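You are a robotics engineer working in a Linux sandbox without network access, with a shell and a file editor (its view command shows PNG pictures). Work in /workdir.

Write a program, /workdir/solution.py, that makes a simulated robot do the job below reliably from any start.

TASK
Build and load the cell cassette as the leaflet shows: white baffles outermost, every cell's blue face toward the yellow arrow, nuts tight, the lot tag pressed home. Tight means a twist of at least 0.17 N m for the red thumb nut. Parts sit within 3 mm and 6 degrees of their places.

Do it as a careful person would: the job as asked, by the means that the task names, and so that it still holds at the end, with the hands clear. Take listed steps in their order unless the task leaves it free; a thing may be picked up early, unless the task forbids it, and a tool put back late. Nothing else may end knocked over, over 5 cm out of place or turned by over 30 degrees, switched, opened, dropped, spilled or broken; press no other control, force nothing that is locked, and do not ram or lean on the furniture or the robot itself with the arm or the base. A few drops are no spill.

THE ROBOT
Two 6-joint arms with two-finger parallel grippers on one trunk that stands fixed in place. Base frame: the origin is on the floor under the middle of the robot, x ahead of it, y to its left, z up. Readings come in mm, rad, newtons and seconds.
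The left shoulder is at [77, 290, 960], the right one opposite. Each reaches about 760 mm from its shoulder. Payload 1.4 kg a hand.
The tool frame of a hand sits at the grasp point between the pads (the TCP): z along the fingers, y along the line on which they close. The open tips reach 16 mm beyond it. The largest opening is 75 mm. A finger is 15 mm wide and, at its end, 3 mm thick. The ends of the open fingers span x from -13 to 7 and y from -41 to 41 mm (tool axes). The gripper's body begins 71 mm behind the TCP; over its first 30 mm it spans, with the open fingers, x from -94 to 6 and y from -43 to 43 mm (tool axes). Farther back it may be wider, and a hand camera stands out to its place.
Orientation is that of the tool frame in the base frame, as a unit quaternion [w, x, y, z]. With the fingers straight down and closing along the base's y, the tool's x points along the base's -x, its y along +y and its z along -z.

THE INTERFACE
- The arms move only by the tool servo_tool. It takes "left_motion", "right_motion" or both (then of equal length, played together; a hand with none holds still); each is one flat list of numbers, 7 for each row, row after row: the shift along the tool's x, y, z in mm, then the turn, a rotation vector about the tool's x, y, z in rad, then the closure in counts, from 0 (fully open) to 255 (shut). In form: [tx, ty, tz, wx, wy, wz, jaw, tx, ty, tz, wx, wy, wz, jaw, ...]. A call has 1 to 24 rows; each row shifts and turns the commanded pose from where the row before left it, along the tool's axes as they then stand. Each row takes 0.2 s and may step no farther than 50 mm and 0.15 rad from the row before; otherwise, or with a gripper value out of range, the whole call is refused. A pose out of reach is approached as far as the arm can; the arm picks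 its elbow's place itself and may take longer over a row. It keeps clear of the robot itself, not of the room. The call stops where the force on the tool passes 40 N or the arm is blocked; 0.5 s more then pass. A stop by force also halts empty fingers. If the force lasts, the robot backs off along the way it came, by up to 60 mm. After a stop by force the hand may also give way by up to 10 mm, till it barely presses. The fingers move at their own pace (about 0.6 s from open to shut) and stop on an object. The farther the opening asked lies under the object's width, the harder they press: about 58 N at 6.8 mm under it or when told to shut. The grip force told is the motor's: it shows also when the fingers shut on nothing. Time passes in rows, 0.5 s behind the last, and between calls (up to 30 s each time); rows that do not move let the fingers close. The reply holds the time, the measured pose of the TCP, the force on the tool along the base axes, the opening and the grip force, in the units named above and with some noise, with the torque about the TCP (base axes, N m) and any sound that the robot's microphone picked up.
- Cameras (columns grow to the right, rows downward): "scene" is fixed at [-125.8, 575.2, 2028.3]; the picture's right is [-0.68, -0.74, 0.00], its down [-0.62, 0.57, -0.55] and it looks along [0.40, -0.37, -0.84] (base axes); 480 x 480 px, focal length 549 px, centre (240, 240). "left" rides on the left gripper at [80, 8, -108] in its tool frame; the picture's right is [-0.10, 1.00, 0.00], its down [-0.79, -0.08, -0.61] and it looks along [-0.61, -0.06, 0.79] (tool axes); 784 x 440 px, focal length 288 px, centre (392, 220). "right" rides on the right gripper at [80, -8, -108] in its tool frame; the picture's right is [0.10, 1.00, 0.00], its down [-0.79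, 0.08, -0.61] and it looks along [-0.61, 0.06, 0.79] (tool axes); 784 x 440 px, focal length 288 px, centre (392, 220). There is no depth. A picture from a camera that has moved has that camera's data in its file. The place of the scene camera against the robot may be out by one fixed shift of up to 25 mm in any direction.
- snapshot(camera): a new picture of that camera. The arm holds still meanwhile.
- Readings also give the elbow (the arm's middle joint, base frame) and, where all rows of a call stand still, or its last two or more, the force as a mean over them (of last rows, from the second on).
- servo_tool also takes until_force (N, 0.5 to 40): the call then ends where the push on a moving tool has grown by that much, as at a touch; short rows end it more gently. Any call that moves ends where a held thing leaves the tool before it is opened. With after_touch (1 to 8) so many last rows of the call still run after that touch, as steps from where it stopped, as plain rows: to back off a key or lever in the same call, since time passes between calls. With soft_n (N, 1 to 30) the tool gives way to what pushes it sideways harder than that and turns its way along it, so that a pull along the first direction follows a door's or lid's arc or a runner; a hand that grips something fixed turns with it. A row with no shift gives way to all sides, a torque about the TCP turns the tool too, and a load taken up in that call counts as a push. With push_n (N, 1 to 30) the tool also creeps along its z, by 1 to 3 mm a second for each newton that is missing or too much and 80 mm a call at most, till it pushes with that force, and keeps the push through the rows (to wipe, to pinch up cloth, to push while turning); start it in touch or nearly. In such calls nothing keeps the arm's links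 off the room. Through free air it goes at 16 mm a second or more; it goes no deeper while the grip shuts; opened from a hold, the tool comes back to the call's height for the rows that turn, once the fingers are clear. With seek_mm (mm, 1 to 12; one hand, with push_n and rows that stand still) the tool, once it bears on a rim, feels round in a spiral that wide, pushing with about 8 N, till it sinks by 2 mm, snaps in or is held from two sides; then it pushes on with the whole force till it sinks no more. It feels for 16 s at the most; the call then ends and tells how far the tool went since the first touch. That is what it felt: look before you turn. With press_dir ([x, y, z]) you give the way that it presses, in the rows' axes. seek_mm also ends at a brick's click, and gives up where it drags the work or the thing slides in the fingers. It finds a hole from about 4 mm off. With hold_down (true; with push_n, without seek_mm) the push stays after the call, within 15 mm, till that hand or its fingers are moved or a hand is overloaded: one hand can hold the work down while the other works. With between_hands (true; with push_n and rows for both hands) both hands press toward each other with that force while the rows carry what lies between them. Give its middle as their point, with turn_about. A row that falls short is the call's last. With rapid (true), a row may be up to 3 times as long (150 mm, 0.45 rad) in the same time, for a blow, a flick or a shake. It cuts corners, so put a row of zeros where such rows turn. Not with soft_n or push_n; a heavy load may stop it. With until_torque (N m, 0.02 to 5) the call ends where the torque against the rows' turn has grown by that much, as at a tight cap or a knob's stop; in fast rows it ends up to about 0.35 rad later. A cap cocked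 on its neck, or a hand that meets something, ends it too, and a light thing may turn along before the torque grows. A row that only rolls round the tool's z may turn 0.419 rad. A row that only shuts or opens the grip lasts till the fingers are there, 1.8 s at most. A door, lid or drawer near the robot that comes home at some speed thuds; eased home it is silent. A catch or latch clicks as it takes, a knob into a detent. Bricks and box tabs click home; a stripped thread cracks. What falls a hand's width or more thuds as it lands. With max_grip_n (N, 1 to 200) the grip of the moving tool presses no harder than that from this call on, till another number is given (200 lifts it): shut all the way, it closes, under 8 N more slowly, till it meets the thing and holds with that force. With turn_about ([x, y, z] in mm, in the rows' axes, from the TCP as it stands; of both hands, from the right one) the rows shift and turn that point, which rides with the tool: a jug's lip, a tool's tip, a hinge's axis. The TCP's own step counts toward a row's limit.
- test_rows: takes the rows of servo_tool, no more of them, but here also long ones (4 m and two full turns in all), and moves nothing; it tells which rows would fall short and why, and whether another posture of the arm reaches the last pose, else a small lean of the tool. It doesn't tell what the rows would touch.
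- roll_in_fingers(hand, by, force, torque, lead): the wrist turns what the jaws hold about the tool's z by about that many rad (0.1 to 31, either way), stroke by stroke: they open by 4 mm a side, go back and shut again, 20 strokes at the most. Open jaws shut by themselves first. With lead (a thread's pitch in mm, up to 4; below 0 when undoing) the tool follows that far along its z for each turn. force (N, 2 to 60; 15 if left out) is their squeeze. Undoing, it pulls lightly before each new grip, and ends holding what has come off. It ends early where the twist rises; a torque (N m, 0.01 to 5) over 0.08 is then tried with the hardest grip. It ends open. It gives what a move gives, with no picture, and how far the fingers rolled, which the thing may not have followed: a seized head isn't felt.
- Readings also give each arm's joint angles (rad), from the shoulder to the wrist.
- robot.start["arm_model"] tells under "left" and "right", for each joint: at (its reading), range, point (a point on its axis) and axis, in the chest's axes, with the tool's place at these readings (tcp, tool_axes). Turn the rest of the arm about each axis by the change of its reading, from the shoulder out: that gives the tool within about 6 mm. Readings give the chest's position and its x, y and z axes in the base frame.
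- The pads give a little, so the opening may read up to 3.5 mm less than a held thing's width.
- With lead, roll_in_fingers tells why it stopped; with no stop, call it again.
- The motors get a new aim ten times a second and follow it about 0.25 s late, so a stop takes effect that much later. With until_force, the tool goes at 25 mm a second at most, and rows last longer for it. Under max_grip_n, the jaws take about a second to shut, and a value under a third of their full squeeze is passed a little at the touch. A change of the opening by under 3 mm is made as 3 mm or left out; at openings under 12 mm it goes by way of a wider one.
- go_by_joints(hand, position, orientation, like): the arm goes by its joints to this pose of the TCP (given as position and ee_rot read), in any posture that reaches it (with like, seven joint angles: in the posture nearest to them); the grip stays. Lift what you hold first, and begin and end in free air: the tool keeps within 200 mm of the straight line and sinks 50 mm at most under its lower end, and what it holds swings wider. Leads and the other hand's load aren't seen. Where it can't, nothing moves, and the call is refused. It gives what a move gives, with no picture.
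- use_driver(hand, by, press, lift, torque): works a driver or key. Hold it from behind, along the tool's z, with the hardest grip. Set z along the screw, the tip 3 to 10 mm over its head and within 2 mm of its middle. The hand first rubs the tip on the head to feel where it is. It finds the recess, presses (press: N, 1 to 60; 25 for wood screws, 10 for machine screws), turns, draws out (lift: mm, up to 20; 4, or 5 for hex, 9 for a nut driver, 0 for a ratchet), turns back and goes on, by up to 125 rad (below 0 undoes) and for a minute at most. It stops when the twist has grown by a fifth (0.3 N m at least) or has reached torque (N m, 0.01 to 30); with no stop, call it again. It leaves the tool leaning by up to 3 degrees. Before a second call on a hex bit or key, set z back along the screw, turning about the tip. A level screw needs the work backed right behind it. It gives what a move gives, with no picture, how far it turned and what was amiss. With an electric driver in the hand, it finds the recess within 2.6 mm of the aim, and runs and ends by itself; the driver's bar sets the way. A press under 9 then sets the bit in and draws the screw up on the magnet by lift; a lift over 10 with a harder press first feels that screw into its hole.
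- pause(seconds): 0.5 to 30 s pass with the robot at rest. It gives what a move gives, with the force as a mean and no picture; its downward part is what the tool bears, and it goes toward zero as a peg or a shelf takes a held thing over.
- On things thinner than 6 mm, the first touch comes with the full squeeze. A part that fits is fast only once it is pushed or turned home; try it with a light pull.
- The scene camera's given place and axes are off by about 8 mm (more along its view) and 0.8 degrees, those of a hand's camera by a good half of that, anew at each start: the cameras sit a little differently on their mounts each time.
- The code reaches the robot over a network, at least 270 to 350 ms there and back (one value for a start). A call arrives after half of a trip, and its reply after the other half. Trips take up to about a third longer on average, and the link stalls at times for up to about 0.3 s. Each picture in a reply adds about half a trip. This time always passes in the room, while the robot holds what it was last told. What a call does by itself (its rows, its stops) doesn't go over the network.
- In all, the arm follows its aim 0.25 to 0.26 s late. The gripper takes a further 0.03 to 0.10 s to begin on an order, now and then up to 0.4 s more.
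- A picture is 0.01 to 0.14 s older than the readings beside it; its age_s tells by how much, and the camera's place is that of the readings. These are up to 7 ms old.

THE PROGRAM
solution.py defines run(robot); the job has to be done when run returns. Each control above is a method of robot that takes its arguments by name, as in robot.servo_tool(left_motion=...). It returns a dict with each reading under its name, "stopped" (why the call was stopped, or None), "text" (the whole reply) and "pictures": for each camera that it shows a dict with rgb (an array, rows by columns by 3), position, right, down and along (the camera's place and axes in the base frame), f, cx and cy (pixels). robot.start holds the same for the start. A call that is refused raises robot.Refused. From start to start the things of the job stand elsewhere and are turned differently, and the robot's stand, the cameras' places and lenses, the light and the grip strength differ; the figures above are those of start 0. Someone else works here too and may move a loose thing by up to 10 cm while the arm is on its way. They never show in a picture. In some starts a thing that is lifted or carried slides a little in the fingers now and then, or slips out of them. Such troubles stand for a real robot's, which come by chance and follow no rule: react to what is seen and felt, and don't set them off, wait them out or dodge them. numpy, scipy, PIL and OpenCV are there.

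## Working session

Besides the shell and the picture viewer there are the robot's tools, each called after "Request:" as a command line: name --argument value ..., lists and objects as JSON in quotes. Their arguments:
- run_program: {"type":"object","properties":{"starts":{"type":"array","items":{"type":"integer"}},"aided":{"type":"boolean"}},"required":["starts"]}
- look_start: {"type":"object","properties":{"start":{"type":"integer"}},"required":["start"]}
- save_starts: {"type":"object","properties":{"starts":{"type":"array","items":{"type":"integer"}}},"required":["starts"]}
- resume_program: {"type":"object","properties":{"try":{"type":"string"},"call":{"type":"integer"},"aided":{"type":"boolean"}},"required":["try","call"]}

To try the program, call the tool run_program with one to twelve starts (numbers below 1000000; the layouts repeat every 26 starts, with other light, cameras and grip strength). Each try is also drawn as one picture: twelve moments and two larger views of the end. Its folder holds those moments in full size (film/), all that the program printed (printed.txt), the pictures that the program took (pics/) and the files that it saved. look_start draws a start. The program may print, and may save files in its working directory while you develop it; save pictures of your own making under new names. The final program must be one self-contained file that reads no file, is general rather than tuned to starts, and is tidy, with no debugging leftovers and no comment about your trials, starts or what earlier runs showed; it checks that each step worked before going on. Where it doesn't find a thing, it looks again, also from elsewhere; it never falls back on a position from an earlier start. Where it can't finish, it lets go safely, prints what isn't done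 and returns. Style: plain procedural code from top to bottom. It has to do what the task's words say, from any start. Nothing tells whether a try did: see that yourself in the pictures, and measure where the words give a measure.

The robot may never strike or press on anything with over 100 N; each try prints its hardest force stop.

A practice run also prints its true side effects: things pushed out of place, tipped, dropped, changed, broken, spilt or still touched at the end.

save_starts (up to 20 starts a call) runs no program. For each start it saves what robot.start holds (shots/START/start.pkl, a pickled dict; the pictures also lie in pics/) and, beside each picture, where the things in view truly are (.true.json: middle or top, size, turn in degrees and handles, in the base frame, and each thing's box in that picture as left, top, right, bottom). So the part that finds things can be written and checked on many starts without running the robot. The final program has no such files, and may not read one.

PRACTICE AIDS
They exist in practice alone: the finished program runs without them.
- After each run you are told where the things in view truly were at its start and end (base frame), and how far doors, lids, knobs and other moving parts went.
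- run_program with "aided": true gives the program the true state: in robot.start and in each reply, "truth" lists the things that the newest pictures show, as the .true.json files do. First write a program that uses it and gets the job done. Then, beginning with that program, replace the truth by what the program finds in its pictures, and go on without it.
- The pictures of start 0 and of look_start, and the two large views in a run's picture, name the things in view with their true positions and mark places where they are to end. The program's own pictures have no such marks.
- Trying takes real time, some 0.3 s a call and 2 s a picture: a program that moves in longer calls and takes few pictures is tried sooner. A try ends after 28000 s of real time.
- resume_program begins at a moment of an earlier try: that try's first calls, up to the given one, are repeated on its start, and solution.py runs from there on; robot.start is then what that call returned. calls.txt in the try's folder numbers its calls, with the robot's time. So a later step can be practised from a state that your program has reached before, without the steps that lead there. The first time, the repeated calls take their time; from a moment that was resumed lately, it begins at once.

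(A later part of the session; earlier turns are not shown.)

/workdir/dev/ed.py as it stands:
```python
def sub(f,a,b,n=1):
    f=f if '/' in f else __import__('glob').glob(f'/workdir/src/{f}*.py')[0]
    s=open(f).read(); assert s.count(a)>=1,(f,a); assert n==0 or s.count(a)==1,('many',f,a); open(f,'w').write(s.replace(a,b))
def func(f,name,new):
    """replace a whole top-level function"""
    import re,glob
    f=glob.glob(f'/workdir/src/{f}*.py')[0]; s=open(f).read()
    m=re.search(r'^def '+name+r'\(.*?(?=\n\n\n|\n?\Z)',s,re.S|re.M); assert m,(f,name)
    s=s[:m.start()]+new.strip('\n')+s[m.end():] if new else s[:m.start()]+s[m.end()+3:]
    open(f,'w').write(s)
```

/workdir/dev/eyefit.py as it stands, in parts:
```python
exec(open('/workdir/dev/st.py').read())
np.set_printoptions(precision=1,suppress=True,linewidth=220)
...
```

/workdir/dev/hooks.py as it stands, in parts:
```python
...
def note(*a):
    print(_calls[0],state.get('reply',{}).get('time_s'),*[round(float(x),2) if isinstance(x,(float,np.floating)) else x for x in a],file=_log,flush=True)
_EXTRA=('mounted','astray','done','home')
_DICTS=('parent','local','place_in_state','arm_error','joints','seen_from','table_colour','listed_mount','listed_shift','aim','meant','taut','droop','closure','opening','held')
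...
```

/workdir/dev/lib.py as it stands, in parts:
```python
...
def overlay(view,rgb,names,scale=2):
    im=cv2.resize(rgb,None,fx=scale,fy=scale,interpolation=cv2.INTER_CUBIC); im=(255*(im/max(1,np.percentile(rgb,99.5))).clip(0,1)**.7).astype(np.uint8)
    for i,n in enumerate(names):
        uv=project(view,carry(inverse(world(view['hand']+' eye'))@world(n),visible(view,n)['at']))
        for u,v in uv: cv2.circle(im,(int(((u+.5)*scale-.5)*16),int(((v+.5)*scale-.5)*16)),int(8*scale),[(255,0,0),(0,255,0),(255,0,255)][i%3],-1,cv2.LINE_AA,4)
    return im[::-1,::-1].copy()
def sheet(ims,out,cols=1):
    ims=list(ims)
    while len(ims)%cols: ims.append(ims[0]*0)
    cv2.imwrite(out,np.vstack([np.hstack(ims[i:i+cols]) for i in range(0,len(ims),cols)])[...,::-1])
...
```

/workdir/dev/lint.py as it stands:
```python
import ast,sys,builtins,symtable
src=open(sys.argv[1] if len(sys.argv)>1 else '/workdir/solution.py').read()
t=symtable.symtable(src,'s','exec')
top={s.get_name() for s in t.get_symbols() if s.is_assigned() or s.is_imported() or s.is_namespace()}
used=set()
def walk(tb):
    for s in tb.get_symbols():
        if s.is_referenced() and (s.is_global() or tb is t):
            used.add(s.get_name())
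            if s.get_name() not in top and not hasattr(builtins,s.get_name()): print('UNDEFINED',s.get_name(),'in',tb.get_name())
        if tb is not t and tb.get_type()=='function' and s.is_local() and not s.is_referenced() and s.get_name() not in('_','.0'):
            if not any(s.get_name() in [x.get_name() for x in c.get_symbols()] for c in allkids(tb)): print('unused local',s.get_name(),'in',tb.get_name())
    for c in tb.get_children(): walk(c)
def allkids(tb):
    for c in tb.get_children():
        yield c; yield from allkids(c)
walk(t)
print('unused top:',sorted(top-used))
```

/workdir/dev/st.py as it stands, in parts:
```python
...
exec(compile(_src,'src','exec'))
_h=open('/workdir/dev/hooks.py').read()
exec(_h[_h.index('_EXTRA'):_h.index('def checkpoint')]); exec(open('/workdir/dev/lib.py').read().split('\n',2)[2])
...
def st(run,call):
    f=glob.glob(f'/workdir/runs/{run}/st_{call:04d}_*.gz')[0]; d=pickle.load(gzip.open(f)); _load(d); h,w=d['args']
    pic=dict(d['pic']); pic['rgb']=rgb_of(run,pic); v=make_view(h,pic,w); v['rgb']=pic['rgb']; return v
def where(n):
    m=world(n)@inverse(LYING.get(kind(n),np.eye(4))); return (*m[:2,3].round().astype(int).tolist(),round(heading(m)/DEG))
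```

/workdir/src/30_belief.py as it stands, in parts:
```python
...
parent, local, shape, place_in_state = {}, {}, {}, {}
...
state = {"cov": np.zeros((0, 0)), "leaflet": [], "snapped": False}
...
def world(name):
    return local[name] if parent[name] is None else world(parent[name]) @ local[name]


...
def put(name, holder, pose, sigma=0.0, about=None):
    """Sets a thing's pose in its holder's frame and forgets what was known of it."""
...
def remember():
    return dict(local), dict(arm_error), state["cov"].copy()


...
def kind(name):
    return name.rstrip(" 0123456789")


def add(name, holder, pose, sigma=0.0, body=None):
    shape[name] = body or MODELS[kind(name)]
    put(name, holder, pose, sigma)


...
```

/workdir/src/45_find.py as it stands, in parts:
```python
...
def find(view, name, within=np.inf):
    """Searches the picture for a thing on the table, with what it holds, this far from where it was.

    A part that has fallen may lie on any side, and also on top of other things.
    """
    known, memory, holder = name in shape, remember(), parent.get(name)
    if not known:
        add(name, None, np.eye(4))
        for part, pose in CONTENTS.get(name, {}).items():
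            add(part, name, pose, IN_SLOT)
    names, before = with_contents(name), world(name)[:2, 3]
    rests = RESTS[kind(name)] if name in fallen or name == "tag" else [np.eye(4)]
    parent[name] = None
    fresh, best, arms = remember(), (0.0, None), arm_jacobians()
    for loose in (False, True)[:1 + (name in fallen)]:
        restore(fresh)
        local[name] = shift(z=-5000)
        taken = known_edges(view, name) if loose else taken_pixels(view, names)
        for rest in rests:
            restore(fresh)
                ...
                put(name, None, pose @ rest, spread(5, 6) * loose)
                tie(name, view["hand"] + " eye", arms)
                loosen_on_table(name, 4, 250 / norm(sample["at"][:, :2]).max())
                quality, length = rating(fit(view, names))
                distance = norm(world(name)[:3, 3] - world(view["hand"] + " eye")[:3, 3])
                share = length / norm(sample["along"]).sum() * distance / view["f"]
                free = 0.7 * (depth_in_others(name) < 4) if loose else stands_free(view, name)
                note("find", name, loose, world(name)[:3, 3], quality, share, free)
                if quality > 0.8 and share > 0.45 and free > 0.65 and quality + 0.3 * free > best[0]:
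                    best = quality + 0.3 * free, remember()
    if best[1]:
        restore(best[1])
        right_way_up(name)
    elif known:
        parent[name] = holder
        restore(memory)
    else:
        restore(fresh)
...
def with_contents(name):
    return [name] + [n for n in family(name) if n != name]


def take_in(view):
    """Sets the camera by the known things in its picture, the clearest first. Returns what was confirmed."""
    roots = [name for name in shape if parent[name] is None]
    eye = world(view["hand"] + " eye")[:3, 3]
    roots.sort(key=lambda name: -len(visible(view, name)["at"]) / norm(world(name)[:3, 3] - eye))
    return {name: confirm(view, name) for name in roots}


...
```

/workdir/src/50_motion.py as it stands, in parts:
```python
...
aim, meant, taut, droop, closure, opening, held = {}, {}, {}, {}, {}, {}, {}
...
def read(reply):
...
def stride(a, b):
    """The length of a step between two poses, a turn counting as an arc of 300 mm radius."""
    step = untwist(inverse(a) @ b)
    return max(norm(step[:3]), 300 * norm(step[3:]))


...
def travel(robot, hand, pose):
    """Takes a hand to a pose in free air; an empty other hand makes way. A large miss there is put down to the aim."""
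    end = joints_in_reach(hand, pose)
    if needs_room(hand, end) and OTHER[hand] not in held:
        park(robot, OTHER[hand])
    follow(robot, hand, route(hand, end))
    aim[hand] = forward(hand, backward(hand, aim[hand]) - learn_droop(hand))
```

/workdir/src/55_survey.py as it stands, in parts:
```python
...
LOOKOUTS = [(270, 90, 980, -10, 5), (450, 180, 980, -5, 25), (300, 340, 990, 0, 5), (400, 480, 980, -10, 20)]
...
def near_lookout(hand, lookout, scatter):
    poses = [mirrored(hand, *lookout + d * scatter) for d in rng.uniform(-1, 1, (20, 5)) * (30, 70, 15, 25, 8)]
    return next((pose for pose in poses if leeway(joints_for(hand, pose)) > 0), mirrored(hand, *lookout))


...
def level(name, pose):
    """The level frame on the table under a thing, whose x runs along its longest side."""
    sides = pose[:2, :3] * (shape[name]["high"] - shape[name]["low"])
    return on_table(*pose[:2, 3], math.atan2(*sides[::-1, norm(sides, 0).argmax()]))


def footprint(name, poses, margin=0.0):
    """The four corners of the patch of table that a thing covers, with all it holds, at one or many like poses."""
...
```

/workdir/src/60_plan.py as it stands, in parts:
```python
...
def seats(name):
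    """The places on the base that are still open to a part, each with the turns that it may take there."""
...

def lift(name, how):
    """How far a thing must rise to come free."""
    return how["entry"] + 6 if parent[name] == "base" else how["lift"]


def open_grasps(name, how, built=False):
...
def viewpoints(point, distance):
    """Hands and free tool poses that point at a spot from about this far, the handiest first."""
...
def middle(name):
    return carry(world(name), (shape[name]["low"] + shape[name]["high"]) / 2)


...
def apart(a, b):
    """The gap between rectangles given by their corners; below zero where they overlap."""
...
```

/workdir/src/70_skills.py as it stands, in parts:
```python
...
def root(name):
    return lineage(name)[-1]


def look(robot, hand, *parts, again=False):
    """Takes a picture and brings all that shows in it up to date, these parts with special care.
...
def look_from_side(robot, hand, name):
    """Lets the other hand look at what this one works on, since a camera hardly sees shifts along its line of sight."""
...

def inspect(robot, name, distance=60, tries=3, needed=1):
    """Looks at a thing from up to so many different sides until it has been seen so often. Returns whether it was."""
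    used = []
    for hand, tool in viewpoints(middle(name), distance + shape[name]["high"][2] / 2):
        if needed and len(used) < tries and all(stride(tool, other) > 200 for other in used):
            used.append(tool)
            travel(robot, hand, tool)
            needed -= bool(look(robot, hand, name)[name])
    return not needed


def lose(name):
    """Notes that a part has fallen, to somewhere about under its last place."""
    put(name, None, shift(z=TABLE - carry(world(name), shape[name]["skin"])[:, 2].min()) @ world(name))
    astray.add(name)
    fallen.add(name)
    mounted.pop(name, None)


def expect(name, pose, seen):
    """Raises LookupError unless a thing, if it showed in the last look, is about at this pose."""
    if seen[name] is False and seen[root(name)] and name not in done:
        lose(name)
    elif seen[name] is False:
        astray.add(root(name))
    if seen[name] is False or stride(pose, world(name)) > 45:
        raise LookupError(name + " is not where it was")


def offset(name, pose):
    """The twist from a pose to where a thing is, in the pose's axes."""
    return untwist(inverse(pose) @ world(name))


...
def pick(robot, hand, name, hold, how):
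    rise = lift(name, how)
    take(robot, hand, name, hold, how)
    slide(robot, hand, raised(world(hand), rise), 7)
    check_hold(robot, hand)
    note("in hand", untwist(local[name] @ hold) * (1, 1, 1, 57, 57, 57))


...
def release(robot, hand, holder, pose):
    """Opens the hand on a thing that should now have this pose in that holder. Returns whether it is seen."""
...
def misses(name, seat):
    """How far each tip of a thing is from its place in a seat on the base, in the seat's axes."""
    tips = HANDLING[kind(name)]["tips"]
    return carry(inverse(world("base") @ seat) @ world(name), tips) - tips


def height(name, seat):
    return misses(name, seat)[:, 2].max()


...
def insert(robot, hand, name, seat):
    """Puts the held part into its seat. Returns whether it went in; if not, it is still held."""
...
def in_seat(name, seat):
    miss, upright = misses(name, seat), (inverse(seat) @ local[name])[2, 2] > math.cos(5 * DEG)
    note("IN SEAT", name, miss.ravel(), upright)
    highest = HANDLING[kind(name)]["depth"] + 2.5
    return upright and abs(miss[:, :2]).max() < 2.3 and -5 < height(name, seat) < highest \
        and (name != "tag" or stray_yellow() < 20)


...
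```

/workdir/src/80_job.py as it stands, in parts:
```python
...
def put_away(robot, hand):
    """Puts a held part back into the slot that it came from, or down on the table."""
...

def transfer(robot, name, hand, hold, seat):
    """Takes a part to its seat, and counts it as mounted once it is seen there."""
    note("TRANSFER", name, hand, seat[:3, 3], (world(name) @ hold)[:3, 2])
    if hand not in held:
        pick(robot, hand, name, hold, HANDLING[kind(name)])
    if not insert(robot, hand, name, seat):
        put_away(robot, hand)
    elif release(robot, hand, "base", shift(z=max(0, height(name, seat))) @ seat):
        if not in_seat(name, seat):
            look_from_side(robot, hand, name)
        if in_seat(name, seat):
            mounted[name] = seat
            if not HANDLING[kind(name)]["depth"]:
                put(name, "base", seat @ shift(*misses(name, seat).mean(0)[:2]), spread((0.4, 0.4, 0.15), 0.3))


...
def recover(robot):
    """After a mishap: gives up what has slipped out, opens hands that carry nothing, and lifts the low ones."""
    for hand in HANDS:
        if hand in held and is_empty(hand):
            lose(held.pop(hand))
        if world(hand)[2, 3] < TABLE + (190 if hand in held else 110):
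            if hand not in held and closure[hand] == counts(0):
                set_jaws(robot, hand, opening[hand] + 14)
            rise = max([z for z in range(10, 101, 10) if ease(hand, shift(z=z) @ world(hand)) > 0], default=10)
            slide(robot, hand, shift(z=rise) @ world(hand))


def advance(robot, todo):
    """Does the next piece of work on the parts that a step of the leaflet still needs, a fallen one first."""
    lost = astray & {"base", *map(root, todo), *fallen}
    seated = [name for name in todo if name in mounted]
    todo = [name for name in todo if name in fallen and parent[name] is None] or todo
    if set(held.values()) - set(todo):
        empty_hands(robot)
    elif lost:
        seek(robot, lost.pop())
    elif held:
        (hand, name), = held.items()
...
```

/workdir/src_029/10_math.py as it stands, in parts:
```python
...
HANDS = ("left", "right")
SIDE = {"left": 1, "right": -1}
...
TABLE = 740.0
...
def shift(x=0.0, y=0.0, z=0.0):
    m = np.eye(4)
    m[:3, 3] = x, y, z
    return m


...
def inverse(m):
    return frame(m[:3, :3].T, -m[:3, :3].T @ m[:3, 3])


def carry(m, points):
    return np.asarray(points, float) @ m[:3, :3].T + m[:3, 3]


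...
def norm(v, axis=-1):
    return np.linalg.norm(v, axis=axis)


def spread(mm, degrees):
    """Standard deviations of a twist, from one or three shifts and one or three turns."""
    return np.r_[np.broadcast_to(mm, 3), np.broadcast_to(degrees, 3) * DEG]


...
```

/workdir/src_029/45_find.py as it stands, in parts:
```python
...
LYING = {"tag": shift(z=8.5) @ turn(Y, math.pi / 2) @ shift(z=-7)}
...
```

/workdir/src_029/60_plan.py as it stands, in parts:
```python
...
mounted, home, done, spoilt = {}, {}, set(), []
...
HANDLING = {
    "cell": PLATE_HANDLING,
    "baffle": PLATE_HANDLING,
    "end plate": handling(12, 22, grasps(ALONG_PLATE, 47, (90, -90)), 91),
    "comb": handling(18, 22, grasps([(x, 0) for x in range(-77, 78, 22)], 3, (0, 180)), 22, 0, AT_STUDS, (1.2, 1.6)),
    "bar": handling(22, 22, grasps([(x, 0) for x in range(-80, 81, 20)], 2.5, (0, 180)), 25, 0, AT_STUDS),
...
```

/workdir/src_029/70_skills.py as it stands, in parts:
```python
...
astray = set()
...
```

```bash
cd /workdir && cat > /tmp/e5.py <<'EOF'
import sys; sys.path.insert(0,'/workdir/dev')
from ed import *
func('70','expect','''def expect(name, pose, seen):
    """Raises LookupError unless a thing, if it showed in the last look, is about at this pose."""
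    if seen[name] is False and parent[name] not in HANDS:
        astray.add(name if seen[root(name)] and name not in done else root(name))
    if seen[name] is False or stride(pose, world(name)) > 45:
        raise LookupError(name + " is not where it was")
''')
func('70','inspect','''def inspect(robot, name, distance=60, tries=3, needed=1):
    """Looks at a thing from up to so many different sides until it has been seen so often. Returns whether it was."""
    used = []
    for hand, tool in viewpoints(middle(name), distance + shape[name]["high"][2] / 2):
        if all(stride(tool, other) > 200 for other in used):
            used.append(tool)
            travel(robot, hand, tool)
            needed -= bool(look(robot, hand, name)[name])
            if not needed or len(used) == tries:
                break
    return not needed
''')
func('70','lose','''def grounded(name):
    """The pose of a part moved straight down or up until it touches the table."""
    return shift(z=TABLE - carry(world(name), shape[name]["skin"])[:, 2].min()) @ world(name)


def lose(name):
    """Notes that a part has fallen, to somewhere about under its last place."""
    put(name, None, grounded(name))
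    astray.add(name)
    fallen.add(name)
    mounted.pop(name, None)
''')
sub('80','''shift(z=TABLE - carry(world(name), shape[name]["skin"])[:, 2].min()) @ world(name))''','grounded(name))')
func('60','lift','''def lift(name, how):
    """How far a thing must rise to come free."""
    on_base = parent[name] == "base" or name in fallen and apart(*(footprint(n, world(n)) for n in (name, "base"))) < 0
    return max(how["lift"], on_base * (how["entry"] + 6))
''')
sub('45','''    names, before = with_contents(name), world(name)[:2, 3]
''','''    names, before, facing = with_contents(name), world(name)[:2, 3], world(name)[:3, 0] * known
''')
sub('45','''                if quality > 0.8 and share > 0.45 and free > 0.65 and quality + 0.3 * free > best[0]:
                    best = quality + 0.3 * free, remember()''','''                score = quality + 0.3 * free + 0.01 * world(name)[:3, 0] @ facing
                if quality > 0.8 and share > 0.45 and free > 0.65 and score > best[0]:
                    best = score, remember()''')
func('80','transfer','''def check_seat(robot, hand, name, seat):
    """Counts a part as mounted if it is seen in its seat."""
    if not in_seat(name, seat):
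        look_from_side(robot, hand, name)
    if in_seat(name, seat):
        mounted[name] = seat
        if not HANDLING[kind(name)]["depth"]:
            put(name, "base", seat @ shift(*misses(name, seat).mean(0)[:2]), spread((0.4, 0.4, 0.15), 0.3))


def transfer(robot, name, hand, hold, seat):
    note("TRANSFER", name, hand, seat[:3, 3], (world(name) @ hold)[:3, 2])
    if hand not in held:
        pick(robot, hand, name, hold, HANDLING[kind(name)])
    if not insert(robot, hand, name, seat):
        put_away(robot, hand)
    elif release(robot, hand, "base", shift(z=max(0, height(name, seat))) @ seat):
        check_seat(robot, hand, name, seat)
''')
func('80','seek','''def nearest_seat(name):
    return min(seats(name).reshape(-1, 4, 4), key=lambda seat: stride(world("base") @ seat, world(name)))


def miss_part(name):
    """Notes that a part has slipped out. If it was over a seat or its own slot, it will be sought there first."""
    places = [("base", shift(z=HANDLING[kind(name)]["depth"]) @ nearest_seat(name))] + [home.get(name)] * (name in home)
    for holder, pose in places:
        miss = offset(name, world(holder) @ pose)
        if norm(miss[:2]) < 6 and norm(miss[3:]) < 0.3:
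            put(name, holder, pose, spread(1.0, 0.7))
            astray.add(name)
            return
    lose(name)


def seek(robot, name):
    """Looks for a thing that has gone, first round its last place and then all over the table."""
    if parent[name] is not None:
        if inspect(robot, name):
            astray.discard(name)
            if parent[name] == "base":
                check_seat(robot, state["view"]["hand"], name, nearest_seat(name))
            return
        lose(name)
    inspect(robot, name, 130, 2 + 2 * (name in fallen))
    for hand, lookout in itertools.product(sorted(HANDS, key=lambda h: -SIDE[h] * world(name)[1, 3]), LOOKOUTS):
        if name in astray:
            travel(robot, hand, near_lookout(hand, lookout, 1))
            look(robot, hand)
    if name in fallen - astray:
        inspect(robot, name, needed=2)
''')
sub('80','lose(held.pop(hand))','miss_part(held.pop(hand))')
sub('80','{"base", *map(root, todo), *fallen}','{"base", *todo, *map(root, todo), *fallen}')
sub('/workdir/dev/st.py',"m=world(n)@inverse(LYING.get(kind(n),np.eye(4)))","m=level(n,world(n))")
sub('/workdir/dev/hooks.py',"_EXTRA=('mounted','astray','done','home')","_EXTRA=('mounted','astray','done','home','fallen')")
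EOF
python /tmp/e5.py; python dev/lint.py | grep -v "unused local" | head; export OMP_NUM_THREADS=1 OPENBLAS_NUM_THREADS=1; cat > /tmp/t.py <<'EOF'
exec(open('/workdir/dev/st.py').read())
VERB=0
ims=[]
for call in (1234,1236,1238,1242):
    v=st('028_start5',call); fallen.add('cell 7'); take_in(v); t=time.time(); VERB=call==1234
    ok=find(v,'cell 7'); VERB=0
    print(call,ok,round(time.time()-t,1),world('cell 7')[:3].round(2).tolist(),middle('cell 7'))
    ims.append(overlay(v,v['rgb'],['cell 7'],1))
sheet(ims,'v/a.png',2)
EOF
python /tmp/t.py
```

```text
unused top: ['_', '_load', 'hand_over', 'os']
find cell 7 False [809.76 224.76 740.  ] 0.47 3.11 0.0
find cell 7 False [811.48 227.62 739.99] 0.46 3.13 0.0
find cell 7 False [658.62  84.89 740.  ] 0.53 2.63 0.6
find cell 7 False [658.08  87.82 740.  ] 0.43 2.64 0.6
find cell 7 False [657.26 111.9  740.  ] 0.46 2.67 0.57
find cell 7 False [809.74 224.77 740.  ] 0.67 3.11 0.0
find cell 7 False [811.35 227.68 740.  ] 0.68 3.14 0.0
find cell 7 False [ 456.59 -238.43  741.5 ] 0.72 0.66 0.67
find cell 7 False [ 457.44 -238.35  741.5 ] 0.71 0.67 0.67
find cell 7 False [ 455.73 -238.77  741.5 ] 0.7 0.66 0.7
find cell 7 False [ 510.73 -205.05  741.5 ] 0.7 0.71 0.7
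find cell 7 False [ 511.42 -204.31  741.5 ] 0.72 0.72 0.69
find cell 7 False [ 511.04 -204.74  741.5 ] 0.72 0.71 0.67
find cell 7 False [ 511.55 -204.01  741.5 ] 0.7 0.72 0.67
find cell 7 False [729.97 116.68 741.5 ] 0.58 1.44 0.44
find cell 7 False [794.87 124.25 741.5 ] 0.66 1.56 0.43
find cell 7 False [763.28 317.38 741.5 ] 0.67 1.5 0.44
find cell 7 False [809.68 119.76 741.5 ] 0.66 1.45 0.16
find cell 7 False [729.07 131.96 741.5 ] 0.62 1.51 0.43
find cell 7 False [795.06 121.79 741.5 ] 0.66 1.54 0.44
find cell 7 False [729.51 121.21 741.5 ] 0.59 1.45 0.44
find cell 7 True [701.25 132.23 786.83] 0.52 1.47 0.7
find cell 7 True [709.62 152.2  784.65] 0.45 1.24 0.7
find cell 7 True [780.47 232.21 746.99] 0.36 1.55 0.0
find cell 7 True [688.95 189.68 791.15] 0.53 1.73 0.7
find cell 7 True [781.42 234.35 747.51] 0.34 1.62 0.0
find cell 7 True [699.94 132.86 787.14] 0.48 1.53 0.7
find cell 7 True [709.22 152.37 784.5 ] 0.47 1.26 0.7
find cell 7 True [ 510.98 -204.54  754.13] 0.87 1.32 0.0
find cell 7 True [ 510.86 -204.54  754.3 ] 0.87 1.33 0.0
find cell 7 True [ 507.05 -204.88  760.66] 0.92 1.36 0.7
find cell 7 True [ 507.8  -203.91  758.11] 0.92 1.34 0.7
find cell 7 True [ 526.7  -198.33  720.05] 0.89 0.54 0.0
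find cell 7 True [ 455.93 -237.06  763.28] 0.75 1.19 0.0
find cell 7 True [ 454.2  -235.08  768.81] 0.88 1.21 0.0
find cell 7 True [685.31 122.43 772.55] 0.83 0.97 0.0
find cell 7 True [665.42 144.09 789.5 ] 0.78 1.61 0.7
find cell 7 True [676.19 136.87 783.98] 0.82 1.67 0.7
find cell 7 True [676.14  17.26 782.9 ] 0.83 1.03 0.7
find cell 7 True [689.24 168.16 767.62] 0.9 1.42 0.0
find cell 7 True [706.29  63.13 759.83] 0.83 0.95 0.0
find cell 7 True [669.15  79.45 785.34] 0.89 1.43 0.7
1234 True 6.6 [[-0.0, 0.53, -0.85, 507.8], [-0.37, -0.79, -0.49, -203.91], [-0.93, 0.31, 0.2, 758.11]] [ 480.68 -219.64  764.53]
1236 True 7.1 [[0.62, 0.55, -0.55, 700.71], [0.03, 0.69, 0.72, -87.45], [0.78, -0.47, 0.41, 772.51]] [682.97 -64.32 785.73]
1238 True 5.4 [[0.0, 0.6, -0.8, 516.69], [-0.0, -0.8, -0.6, -201.77], [-1.0, 0.0, 0.0, 741.5]] [ 491.14 -221.05  741.5 ]
1242 False 4.8 [[1.0, 0.0, 0.0, 406.46], [0.0, 1.0, 0.0, -196.81], [0.0, 0.0, 1.0, 740.0]] [ 406.46 -196.81  772.  ]
```

```bash
cd /workdir && wc -l src/*.py dev/*.py && cat src/10_math.py src/20_shapes.py src/30_belief.py
```

```text
   143 src/10_math.py
   139 src/20_shapes.py
   195 src/30_belief.py
   275 src/40_vision.py
   268 src/45_find.py
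   258 src/50_motion.py
   116 src/55_survey.py
   408 src/60_plan.py
   431 src/70_skills.py
   296 src/75_arrange.py
   172 src/80_job.py
    17 dev/arr.py
   106 dev/ba.py
   109 dev/ba2.py
    29 dev/bun.py
    57 dev/dims.py
    10 dev/ed.py
    26 dev/eyefit.py
    18 dev/eyes.py
    37 dev/fing.py
    66 dev/fing2.py
    75 dev/hooks.py
    21 dev/ins.py
    29 dev/lib.py
    18 dev/lint.py
    21 dev/mock.py
    44 dev/par.py
    34 dev/plansim.py
    14 dev/ramp.py
    24 dev/replay.py
    10 dev/replay_survey.py
    12 dev/slides.py
    20 dev/st.py
    10 dev/waketest.py
    10 dev/why.py
  3518 total
"""Builds and loads the cell cassette.

Every part has a small model made of convex solids. The hand cameras fit these models to the edges
and colours in their pictures, and one Kalman filter keeps the poses of the parts together with the
errors of the arms and of the camera mounts. Lengths are in mm, angles in rad unless they say
otherwise, and a pose is a 4 x 4 matrix.
"""
import contextlib
import itertools
import math

import cv2
import numpy as np
from scipy.optimize import linear_sum_assignment
from scipy.spatial import ConvexHull
from scipy.spatial.transform import Rotation

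HANDS = ("left", "right")
SIDE = {"left": 1, "right": -1}
OTHER = {"left": "right", "right": "left"}
TABLE = 740.0
DEG = math.pi / 180
X, Y, Z = 0, 1, 2
rng = np.random.default_rng(0)


# ---------------------------------------------------------------- poses

def frame(rot, at):
    m = np.eye(4)
    m[:3, :3], m[:3, 3] = rot, at
    return m


def shift(x=0.0, y=0.0, z=0.0):
    m = np.eye(4)
    m[:3, 3] = x, y, z
    return m


def turn(axis, angle):
    i, j = (axis + 1) % 3, (axis + 2) % 3
    m = np.eye(4)
    m[i, i] = m[j, j] = math.cos(angle)
    m[j, i] = math.sin(angle)
    m[i, j] = -m[j, i]
    return m


def on_table(x, y, yaw):
    return shift(x, y, TABLE) @ turn(Z, yaw)


def inverse(m):
    return frame(m[:3, :3].T, -m[:3, :3].T @ m[:3, 3])


def carry(m, points):
    return np.asarray(points, float) @ m[:3, :3].T + m[:3, 3]


def twist(v):
    """The pose that shifts by v[:3] and turns by the rotation vector v[3:]."""
    return frame(cv2.Rodrigues(np.array(v[3:], float))[0], v[:3])


def untwist(m):
    return np.r_[m[:3, 3], Rotation.from_matrix(m[:3, :3]).as_rotvec()]


def adjoint(m):
    """Carries a small twist from the frame m into the frame in which m is given."""
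    a = np.zeros((6, 6))
    a[:3, :3] = a[3:, 3:] = m[:3, :3]
    a[:3, 3:] = np.cross(m[:3, 3], m[:3, :3].T).T
    return a


def heading(m):
    return math.atan2(m[1, 0], m[0, 0])


def wrap(angle):
    return (angle + math.pi) % (2 * math.pi) - math.pi


def norm(v, axis=-1):
    return np.linalg.norm(v, axis=axis)


def spread(mm, degrees):
    """Standard deviations of a twist, from one or three shifts and one or three turns."""
    return np.r_[np.broadcast_to(mm, 3), np.broadcast_to(degrees, 3) * DEG]


DOWN = turn(Y, math.pi)


def tool_at(x, y, z, azimuth=0.0, lean=0.0):
    """A tool pose whose fingers lean from straight down toward the azimuth, away from the camera."""
    return shift(x, y, z) @ turn(Z, azimuth) @ turn(Y, -lean) @ DOWN


# ---------------------------------------------------------------- kinematics

UPPER_ARM, FOREARM, FOREARM_BEND = 264.0, math.hypot(245, 60), math.atan2(60, 245)
LOWEST = np.array([-2.0, -1.3, 0.42, -1.38, 0.2, -1.92])
HIGHEST = np.array([2.4, 1.9, 2.8, 1.40, 2.94, 1.92])


def forward(hand, q):
    """The pose of the TCP as the robot reckons it from the six joints."""
    s = SIDE[hand]
    return (shift(60, 300 * s, 960) @ turn(Z, -s * q[0]) @ shift(20) @ turn(Y, q[1]) @ shift(z=UPPER_ARM)
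            @ turn(Y, q[2] - math.pi / 2) @ shift(245, 0, 60) @ turn(Y, q[3] - math.pi / 2) @ shift(z=-74)
            @ turn(X, s * (q[4] - math.pi / 2)) @ turn(Z, s * q[5]) @ DOWN @ shift(44, 0, 166.3))


def backward(hand, tool):
    """The joints for one or many poses of the TCP. Beyond reach the elbow comes out below its straight angle."""
    s = SIDE[hand]
    tx, tz = np.moveaxis(tool[..., :3, 0], -1, 0), np.moveaxis(tool[..., :3, 2], -1, 0)
    wx, wy, wz = np.moveaxis(tool[..., :3, :] @ (-44, 0, -166.3, 1) - (60, 300 * s, 960), -1, 0)
    azimuth = np.arctan2(wy, wx)
    ca, sa = np.cos(azimuth), np.sin(azimuth)
    side = np.arcsin(np.clip(ca * tz[1] - sa * tz[0], -1, 1))
    pitch = np.arctan2(ca * tz[0] + sa * tz[1], -tz[2])
    cp, sp = np.cos(pitch), np.sin(pitch)
    out, up = np.hypot(wx, wy) - 74 * sp - 20, wz + 74 * cp
    cosine = (out ** 2 + up ** 2 - UPPER_ARM ** 2 - FOREARM ** 2) / (2 * UPPER_ARM * FOREARM)
    bend = np.arccos(np.clip(cosine, -1, 1))
    shoulder = np.arctan2(out, up) - np.arctan2(FOREARM * np.sin(bend), UPPER_ARM + FOREARM * np.cos(bend))
    elbow = bend + FOREARM_BEND - np.sqrt(2 * np.maximum(0, cosine - 1))
    level = np.array([-cp * ca, -cp * sa, -sp])
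    roll = np.arctan2((tx * np.cross(tz, level, axis=0)).sum(0), (tx * level).sum(0))
    return np.stack([-s * azimuth, shoulder, elbow, math.pi - pitch - shoulder - elbow,
                     math.pi / 2 + s * side, -s * roll], -1)


def leeway(q):
    """How far the joints stay inside their working range; the last 100 mm before the arm is straight count as 1 rad."""
    bend = q[..., 2] - FOREARM_BEND
    return np.minimum(np.minimum(q - LOWEST, HIGHEST - q).min(-1), 0.645 * bend * abs(bend) - 0.07)


# ---------------------------------------------------------------- models

COLOURS = ("dark", "white", "teal", "red", "yellow", "blue", "table", "grey")


def box(x0, x1, y0, y1, z0, z1):
    return list(itertools.product((x0, x1), (y0, y1), (z0, z1)))


def slab(x, y, z0, z1):
    return box(-x, x, -y, y, z0, z1)


def tooth(x0, x1, y0, y1, z0, z1, cut0, cut1, rise):
    """A box whose top edges at both x ends are chamfered."""
    return box(x0, x1, y0, y1, z0, z1 - rise) + [(x, y, z1) for x in (x0 + cut0, x1 - cut1) for y in (y0, y1)]


def across(points):
    return [(y, x, z) for x, y, z in points]


def circle(x, y, z, radius, n=24):
    return [(x + radius * math.cos(a), y + radius * math.sin(a), z) for a in np.arange(n) * 2 * math.pi / n]


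def rod(x, radius, z0, z1, n=24):
    return circle(x, 0, z0, radius, n) + circle(x, 0, z1, radius, n)


def teeth(y0, y1, z0, z1, end=100.0, bevel=3):
    """A row of teeth that leaves nine slots."""
    return [tooth(max(22 * k + 2.5, -end), min(22 * k + 19.5, end), y0, y1, z0, z1,
                  3 if k > -5 else bevel, 3 if k < 4 else bevel, 4) for k in range(-5, 5)]


def inside(planes, points, margin=1e-6):
    return (points @ planes[:, :3].T + planes[:, 3] < margin).all(1)


def skin(points, gap):
    """Points all over the surface of a convex solid, about a gap apart."""
    hull = ConvexHull(np.array(points, float))
    found = []
    for a, b, c in hull.points[hull.simplices]:
        n = math.ceil(max(norm(a - b), norm(b - c), norm(c - a)) / gap * 2)
        i, j = np.tril_indices(n + 1)
        found.append(a + np.outer(i / n, b - a) + np.outer(j / n, c - b))
    found = np.concatenate([hull.points] + found)
    return found[np.unique((found / gap).round(), axis=0, return_index=True)[1]]


def model(solids, marks=(), step=4.0, sharp=0.85):
    """Prepares a model from convex solids and drawn outlines, each given as (points, colour).

    A colour may be a dict by face normal. The edges are sampled; each sample has a probe inside
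    both of its faces, where the picture should show that face's colour.
    """
    hulls = [ConvexHull(np.array(points, float)) for points, _ in solids]
    planes = [np.unique(hull.equations.round(7), axis=0) for hull in hulls]
    lines = []
    for hull, (_, colour) in zip(hulls, solids):
        for i, j in np.ndindex(hull.neighbors.shape):
            other = hull.neighbors[i, j]
            normals = hull.equations[[i, other], :3]
            if other > i and normals[0] @ normals[1] < 0.99999:
                a, b = hull.points[np.delete(hull.simplices[i], j)]
                inward = np.cross(normals, b - a) / norm(b - a)
                inward *= -np.sign((inward * normals[::-1]).sum(1))[:, None]
                paint = [colour.get(tuple(n.round().astype(int))) if isinstance(colour, dict) else colour
                         for n in normals]
                inward *= np.minimum(((hull.points - a) @ inward.T).max(0) / 2, 7)[:, None]
                lines.append((a, b, normals, inward, paint, False))
    for points, colour in marks:
        points = np.array(points, float)
        for a, b in zip(points, np.roll(points, -1, 0)):
            inward = 2 * np.cross((0, 0, 1), b - a) / norm(b - a)
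            lines.append((a, b, np.eye(3)[[2, 2]], np.array([inward, inward]), [colour, None], True))
    rows = []
    for a, b, normals, inward, paint, drawn in lines:
        n = max(1, round(norm(b - a) / step))
        paint = [COLOURS.index(c) if c else -1 for c in paint]
        rows += [(a + (b - a) * (k + 0.5) / n, (b - a) / n, normals, inward, paint, drawn) for k in range(n)]
    at, along, normals, inward, paint, drawn = (np.array(column) for column in zip(*rows))
    ring = [at + 0.2 * (math.cos(a) * normals[:, 0] + math.sin(a) * inward[:, 0] / norm(inward[:, :1]))
            for a in np.arange(24) * math.pi / 12 + 0.01]
    buried = sum(np.any([inside(p, r) for p in planes], 0).astype(int) for r in ring)
    smooth = ~drawn & ((normals[:, 0] * normals[:, 1]).sum(1) > sharp)
    keep = drawn | (buried < 12) | (~smooth & (buried > 12) & (buried < 23))
    probes = at[:, None] + inward
    covered = np.any([inside(p, (probes + 0.2 * normals).reshape(-1, 3)) for p in planes], 0)
    paint[covered.reshape(-1, 2)] = -1
    boxes = np.array([(hull.min_bound, hull.max_bound) for hull in hulls])
    return {"at": at[keep], "along": along[keep], "normals": normals[keep], "probes": probes[keep],
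            "paint": paint[keep], "smooth": smooth[keep], "planes": planes, "boxes": boxes,
            "low": boxes.min((0, 1)), "high": boxes.max((0, 1)), "solids": [hull.points for hull in hulls],
            "skin": np.concatenate([skin(hull.points, 2.5 * step) for hull in hulls])}


def base_model():
    solids = [(box(-156, 130, -84, 84, 0, 10), "dark"), (box(-156, -126, -84, 84, 10, 16), "dark")]
    for k in (-1, 1):
        solids += [(t, None) for t in teeth(35 * k, 45 * k, 10, 20)]
        solids.append((rod(STUD * k, 3, 10, STUD_TOP - 0.9, 16), None))
        for x in (-STUD, STUD):
            solids.append((tooth(x + 6.5, x + 11.5, 48 * k, 72 * k, 10, 16, 2.5, 0, 3), None))
            solids.append((tooth(x - 11.5, x - 6.5, 48 * k, 72 * k, 10, 16, 0, 2.5, 3), None))
    label = [(-154, -5, 16.1), (-128, -5, 16.1), (-128, 45.4, 16.1), (-154, 45.4, 16.1)]
    return model(solids, [(label, "yellow"), (circle(*TAG_HOLE, 16.1, 4.4, 12), None)])


def finger_model(k):
    """A finger whose pad lies in the plane y = 0 and whose back is on the side k."""
    tip = [(7.3, 3, 14.5), (7.3, 0, 14.8), (-3.9, 3, 14.7), (-3.9, 0, 15), (-16.7, 0, 0.3), (-16.7, 3, 0.3)]
    knuckle = [(7.4, 7.7, -12.6), (7.4, 0, -12.6), (-28.4, 0.8, -12.6)]
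    root = [(7.6, 25.2, -54.9), (7.3, 25.4, -65.9), (7.3, 0, -65.9), (-57, 25.2, -66.6), (-67, 3.3, -55), (-67, 3.3, -66)]
    return model([(np.array(solid) * (1, k, 1), "dark") for solid in (tip + knuckle, knuckle + root)], step=2, sharp=-2)


STUD, STUD_TOP, PITCH, TAG_HOLE = 114.0, 101.0, 22.0, (-141.3, -55.3)
UP, FRONT, BACK = (0, 0, 1), (-1, 0, 0), (1, 0, 0)
MODELS = {
    "base": base_model(),
    "rack": model([(slab(104, 70, 0, 8), "dark")] + [(t, None) for k in (-1, 1) for t in teeth(40 * k, 50 * k, 8, 30, bevel=0)]),
    "stand": model([(slab(45, 60, 0, 8), "dark")] + [(box(x + 6.5 * i, x + 12.5 * i, 28 * k, 52 * k, 8, 23.5), "dark")
                                                     for x, i, k in itertools.product((-27, 27), (-1, 1), (-1, 1))]),
    "block": model([(slab(18, 18, 0, 16), "dark")], [(circle(0, 0, 16.1, 4.9, 12), None)], step=3),
    "end plate": model([(solid, {UP: "white"}) for solid in (
        slab(6, 84, 0, 44), across(tooth(-65, 65, -6, 6, 44, 66, 2, 2, 3)), across(tooth(76, 84, -6, 6, 44, 66, 2, 0, 3)),
        across(tooth(-84, -76, -6, 6, 44, 66, 0, 2, 3)))], [(circle(0, 0, 66.1, 3.8, 12), None)], step=3),
    "comb": model([(solid, "teal") for solid in [box(-124, 124, -8.9, 0.6, 0, 14)] + teeth(0.6, 9, 0, 14, 101.5)], step=3),
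    "cell": model([(slab(1.5, 64, 0, 64), {UP: "white", FRONT: "blue", BACK: "grey"})], step=3),
    "baffle": model([(slab(1.5, 64, 0, 64), {UP: "white", FRONT: "grey", BACK: "grey"})], step=3),
    "bar": model([(slab(128, 11, 0, 10), "dark")], [(circle(k * STUD, 0, 10.1, 3.8, 12), None) for k in (-1, 1)]),
    "nut": model([(rod(0, 12.5, 5, 14), "red"), (rod(0, 6.5, 0, 5, 16), None)], [(circle(0, 0, 14.1, 3.7, 12), None)], step=3),
    "tag": model([(rod(0, 8.4, 0.3, 13.7), "yellow"), (rod(0, 3.8, -9, 0.3, 16) + circle(0, 0, -10, 3, 16), "yellow")], step=2),
}


# ---------------------------------------------------------------- what is known, and how well

parent, local, shape, place_in_state = {}, {}, {}, {}
arm_error = {hand: np.zeros(15) for hand in HANDS}
joints, seen_from, table_colour, listed_mount, listed_shift = {}, {}, {}, {}, {}
state = {"cov": np.zeros((0, 0)), "leaflet": [], "snapped": False}
ARM_SPREAD = np.r_[np.full(6, 3.5 * DEG), np.full(3, 2 * DEG), spread(40, 0.5)]
ARM_MISFIT = spread(1.0, 0.2)


def joint_error(q, e):
    """By how much the links stand off the joint readings q, through offsets and sag."""
    upper, fore = np.sin(q[..., 1:2]) - 0.5, np.sin(q[..., 1:2] + q[..., 2:3] - FOREARM_BEND) - 0.9
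    return e[:6] + upper * (0, e[6], 0, 0, 0, 0) + fore * (0, e[7], e[8], 0, 0, 0)


def trunk_error(e):
    return shift(60, 0, 960) @ twist(e[9:]) @ shift(-60, 0, -960)


def true_tool(hand, q, error=None):
    """Where the TCP truly is at these joint readings."""
    e = arm_error[hand] if error is None else error
    return trunk_error(e) @ forward(hand, q + joint_error(q, e))


def joints_for(hand, tool):
    """The joint readings at which the TCP is truly at this pose, or at each of many."""
    e = arm_error[hand]
    q = links = backward(hand, inverse(trunk_error(e)) @ tool @ inverse(local[hand]))
    for _ in range(3):
        q = links - joint_error(q, e)
    return q


def set_joints(hand, q):
    joints[hand] = q
    local[hand + " arm"] = true_tool(hand, q)


def world(name):
    return local[name] if parent[name] is None else world(parent[name]) @ local[name]


def lineage(name):
    return [] if name is None else [name] + lineage(parent[name])


def family(name):
    """The things that are modelled and ride on this one, itself included."""
    return [n for n in shape if name in lineage(n)]


def put(name, holder, pose, sigma=0.0, about=None):
    """Sets a thing's pose in its holder's frame and forgets what was known of it."""
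    if name not in place_in_state:
        size, n = (15 if name.endswith(" arm") else 6), len(state["cov"])
        place_in_state[name] = slice(n, n + size)
        state["cov"] = np.pad(state["cov"], (0, size))
    parent[name], local[name] = holder, pose
    state["cov"][place_in_state[name], :] = state["cov"][:, place_in_state[name]] = 0
    loosen(name, sigma, about)


def loosen(name, sigma, about=None):
    """Adds uncertainty to a thing, along its own axes or those of a frame given in the world."""
    part = place_in_state[name]
    added = np.eye(part.stop - part.start) * np.square(sigma)
    if about is not None:
        a = adjoint(inverse(world(name)) @ about)
        added = a @ added @ a.T
    state["cov"][part, part] += added


def loosen_on_table(name, mm, degrees):
    loosen(name, spread((mm, mm, 0.1), (0.03, 0.03, degrees)), shift(*world(name)[:3, 3]))


def remember():
    return dict(local), dict(arm_error), state["cov"].copy()


def restore(memory):
    local.update(memory[0])
    arm_error.update(memory[1])
    state["cov"] = memory[2].copy()


def nudge(step):
    for name, part in place_in_state.items():
        if name.endswith(" arm"):
            hand = name.split()[0]
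            arm_error[hand] = arm_error[hand] + step[part]
            set_joints(hand, joints[hand])
        elif step[part].any():
            local[name] = local[name] @ twist(step[part])


def arm_jacobian(hand):
    back = inverse(local[hand + " arm"])
    columns = []
    for e in np.eye(15) * 1e-5:
        d = back @ true_tool(hand, joints[hand], arm_error[hand] + e)
        columns.append(np.r_[d[:3, 3], d[2, 1], d[0, 2], d[1, 0]] / 1e-5)
    return np.array(columns).T


def arm_jacobians():
    return {hand + " arm": arm_jacobian(hand) for hand in HANDS}


def sensitivity(name, eye, arms):
    """How each number of the state moves a thing against a camera, as a twist in the thing's frame."""
    a, back = np.zeros((6, len(state["cov"]))), inverse(world(name))
    for sign, leaf in ((1, name), (-1, eye)):
        for node in lineage(leaf):
            block = sign * adjoint(back @ world(node))
            a[:, place_in_state[node]] += block @ arms[node] if node in arms else block
    return a


def tie(name, eye, arms):
    """Lets a thing's place on the table share the doubt about the camera that it was read from."""
    level, part = adjoint(inverse(world(name)) @ shift(*world(name)[:3, 3])), place_in_state[name]
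    f = np.eye(len(state["cov"]))
    f[part] -= level @ np.diag([1, 1, 0, 0, 0, 1]) @ np.linalg.inv(level) @ sensitivity(name, eye, arms)
    state["cov"] = f @ state["cov"] @ f.T


def set_opening(hand, width):
    for k, name in ((1, " finger a"), (-1, " finger b")):
        local[hand + name] = shift(y=k * SIDE[hand] * width / 2)


def kind(name):
    return name.rstrip(" 0123456789")


def add(name, holder, pose, sigma=0.0, body=None):
    shape[name] = body or MODELS[kind(name)]
    put(name, holder, pose, sigma)


def relabel(name, symmetry):
    """Gives a thing another pose in which it looks the same."""
    part, change = place_in_state[name], adjoint(inverse(symmetry))
    local[name] = local[name] @ symmetry
    state["cov"][part, :] = change @ state["cov"][part, :]
    state["cov"][:, part] = state["cov"][:, part] @ change.T


def usual_joints(hand):
    return backward(hand, tool_at(400, 220 * SIDE[hand], 860))


def doubt_arm(hand, share):
    """An arm's errors may turn the tool by degrees, but they shift the TCP only a little."""
    put(hand + " arm", None, np.eye(4), share * ARM_SPREAD)
    set_joints(hand, usual_joints(hand))
    part = place_in_state[hand + " arm"]
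    cov, slope = state["cov"][part, part], arm_jacobian(hand)[:3]
    cov -= cov @ slope.T @ np.linalg.solve(slope @ cov @ slope.T + (7 * share) ** 2 * np.eye(3), slope @ cov)


def recentre():
    """Shifts and turns all that is known so that both TCPs are about where the robot reads them."""
    believed = np.array([true_tool(hand, usual_joints(hand))[:3, 3] for hand in HANDS])
    dx, dy, _ = believed[0] - believed[1]
    move = shift(400) @ turn(Z, math.atan2(dx, dy)) @ shift(*-believed.mean(0)[:2])
    for hand in HANDS:
        e = arm_error[hand]
        arm_error[hand] = np.r_[e[:9], untwist(shift(-60, 0, -960) @ move @ trunk_error(e) @ shift(60, 0, 960))]
        doubt_arm(hand, 0.4)
    for name in shape:
        if parent[name] is None:
            put(name, None, move @ local[name])
            loosen_on_table(name, 8, 2)


def add_hand(hand):
    s = SIDE[hand]
    doubt_arm(hand, 1.0)
    put(hand, hand + " arm", np.eye(4))
    put(hand + " eye", hand, listed_mount[hand], spread((5, 5, 7), 0.6))
    add(hand + " finger a", hand, np.eye(4), body=finger_model(s))
    add(hand + " finger b", hand, np.eye(4), body=finger_model(-s))
    for finger, k in ((" a", s), (" b", -s)):
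        heel = [(x, y * k, z) for x, z, thick in ((-44, -27, 12), (-94, -52, 22), (-94, -66, 22), (-50, -66, 22)) for y in (0, thick)]
        add(hand + " heel" + finger, hand + " finger" + finger, np.eye(4), body=model([(heel, None)], step=2))
    add(hand + " carriage", hand + " finger a", np.eye(4), body=model([(box(-50, 10, -37 * s, 23 * s, -77, -66), None)]))
    add(hand + " body", hand, np.eye(4), body=model([(box(-94, 9, -43, 43, -240, -73), None),
                                                     (box(9, 62, 2 * s, 14 * s, -132, -120), None)], step=5))
    add(hand + " camera", hand + " eye", np.eye(4), body=model([(slab(14, 14, -26, -2), None)]))
```

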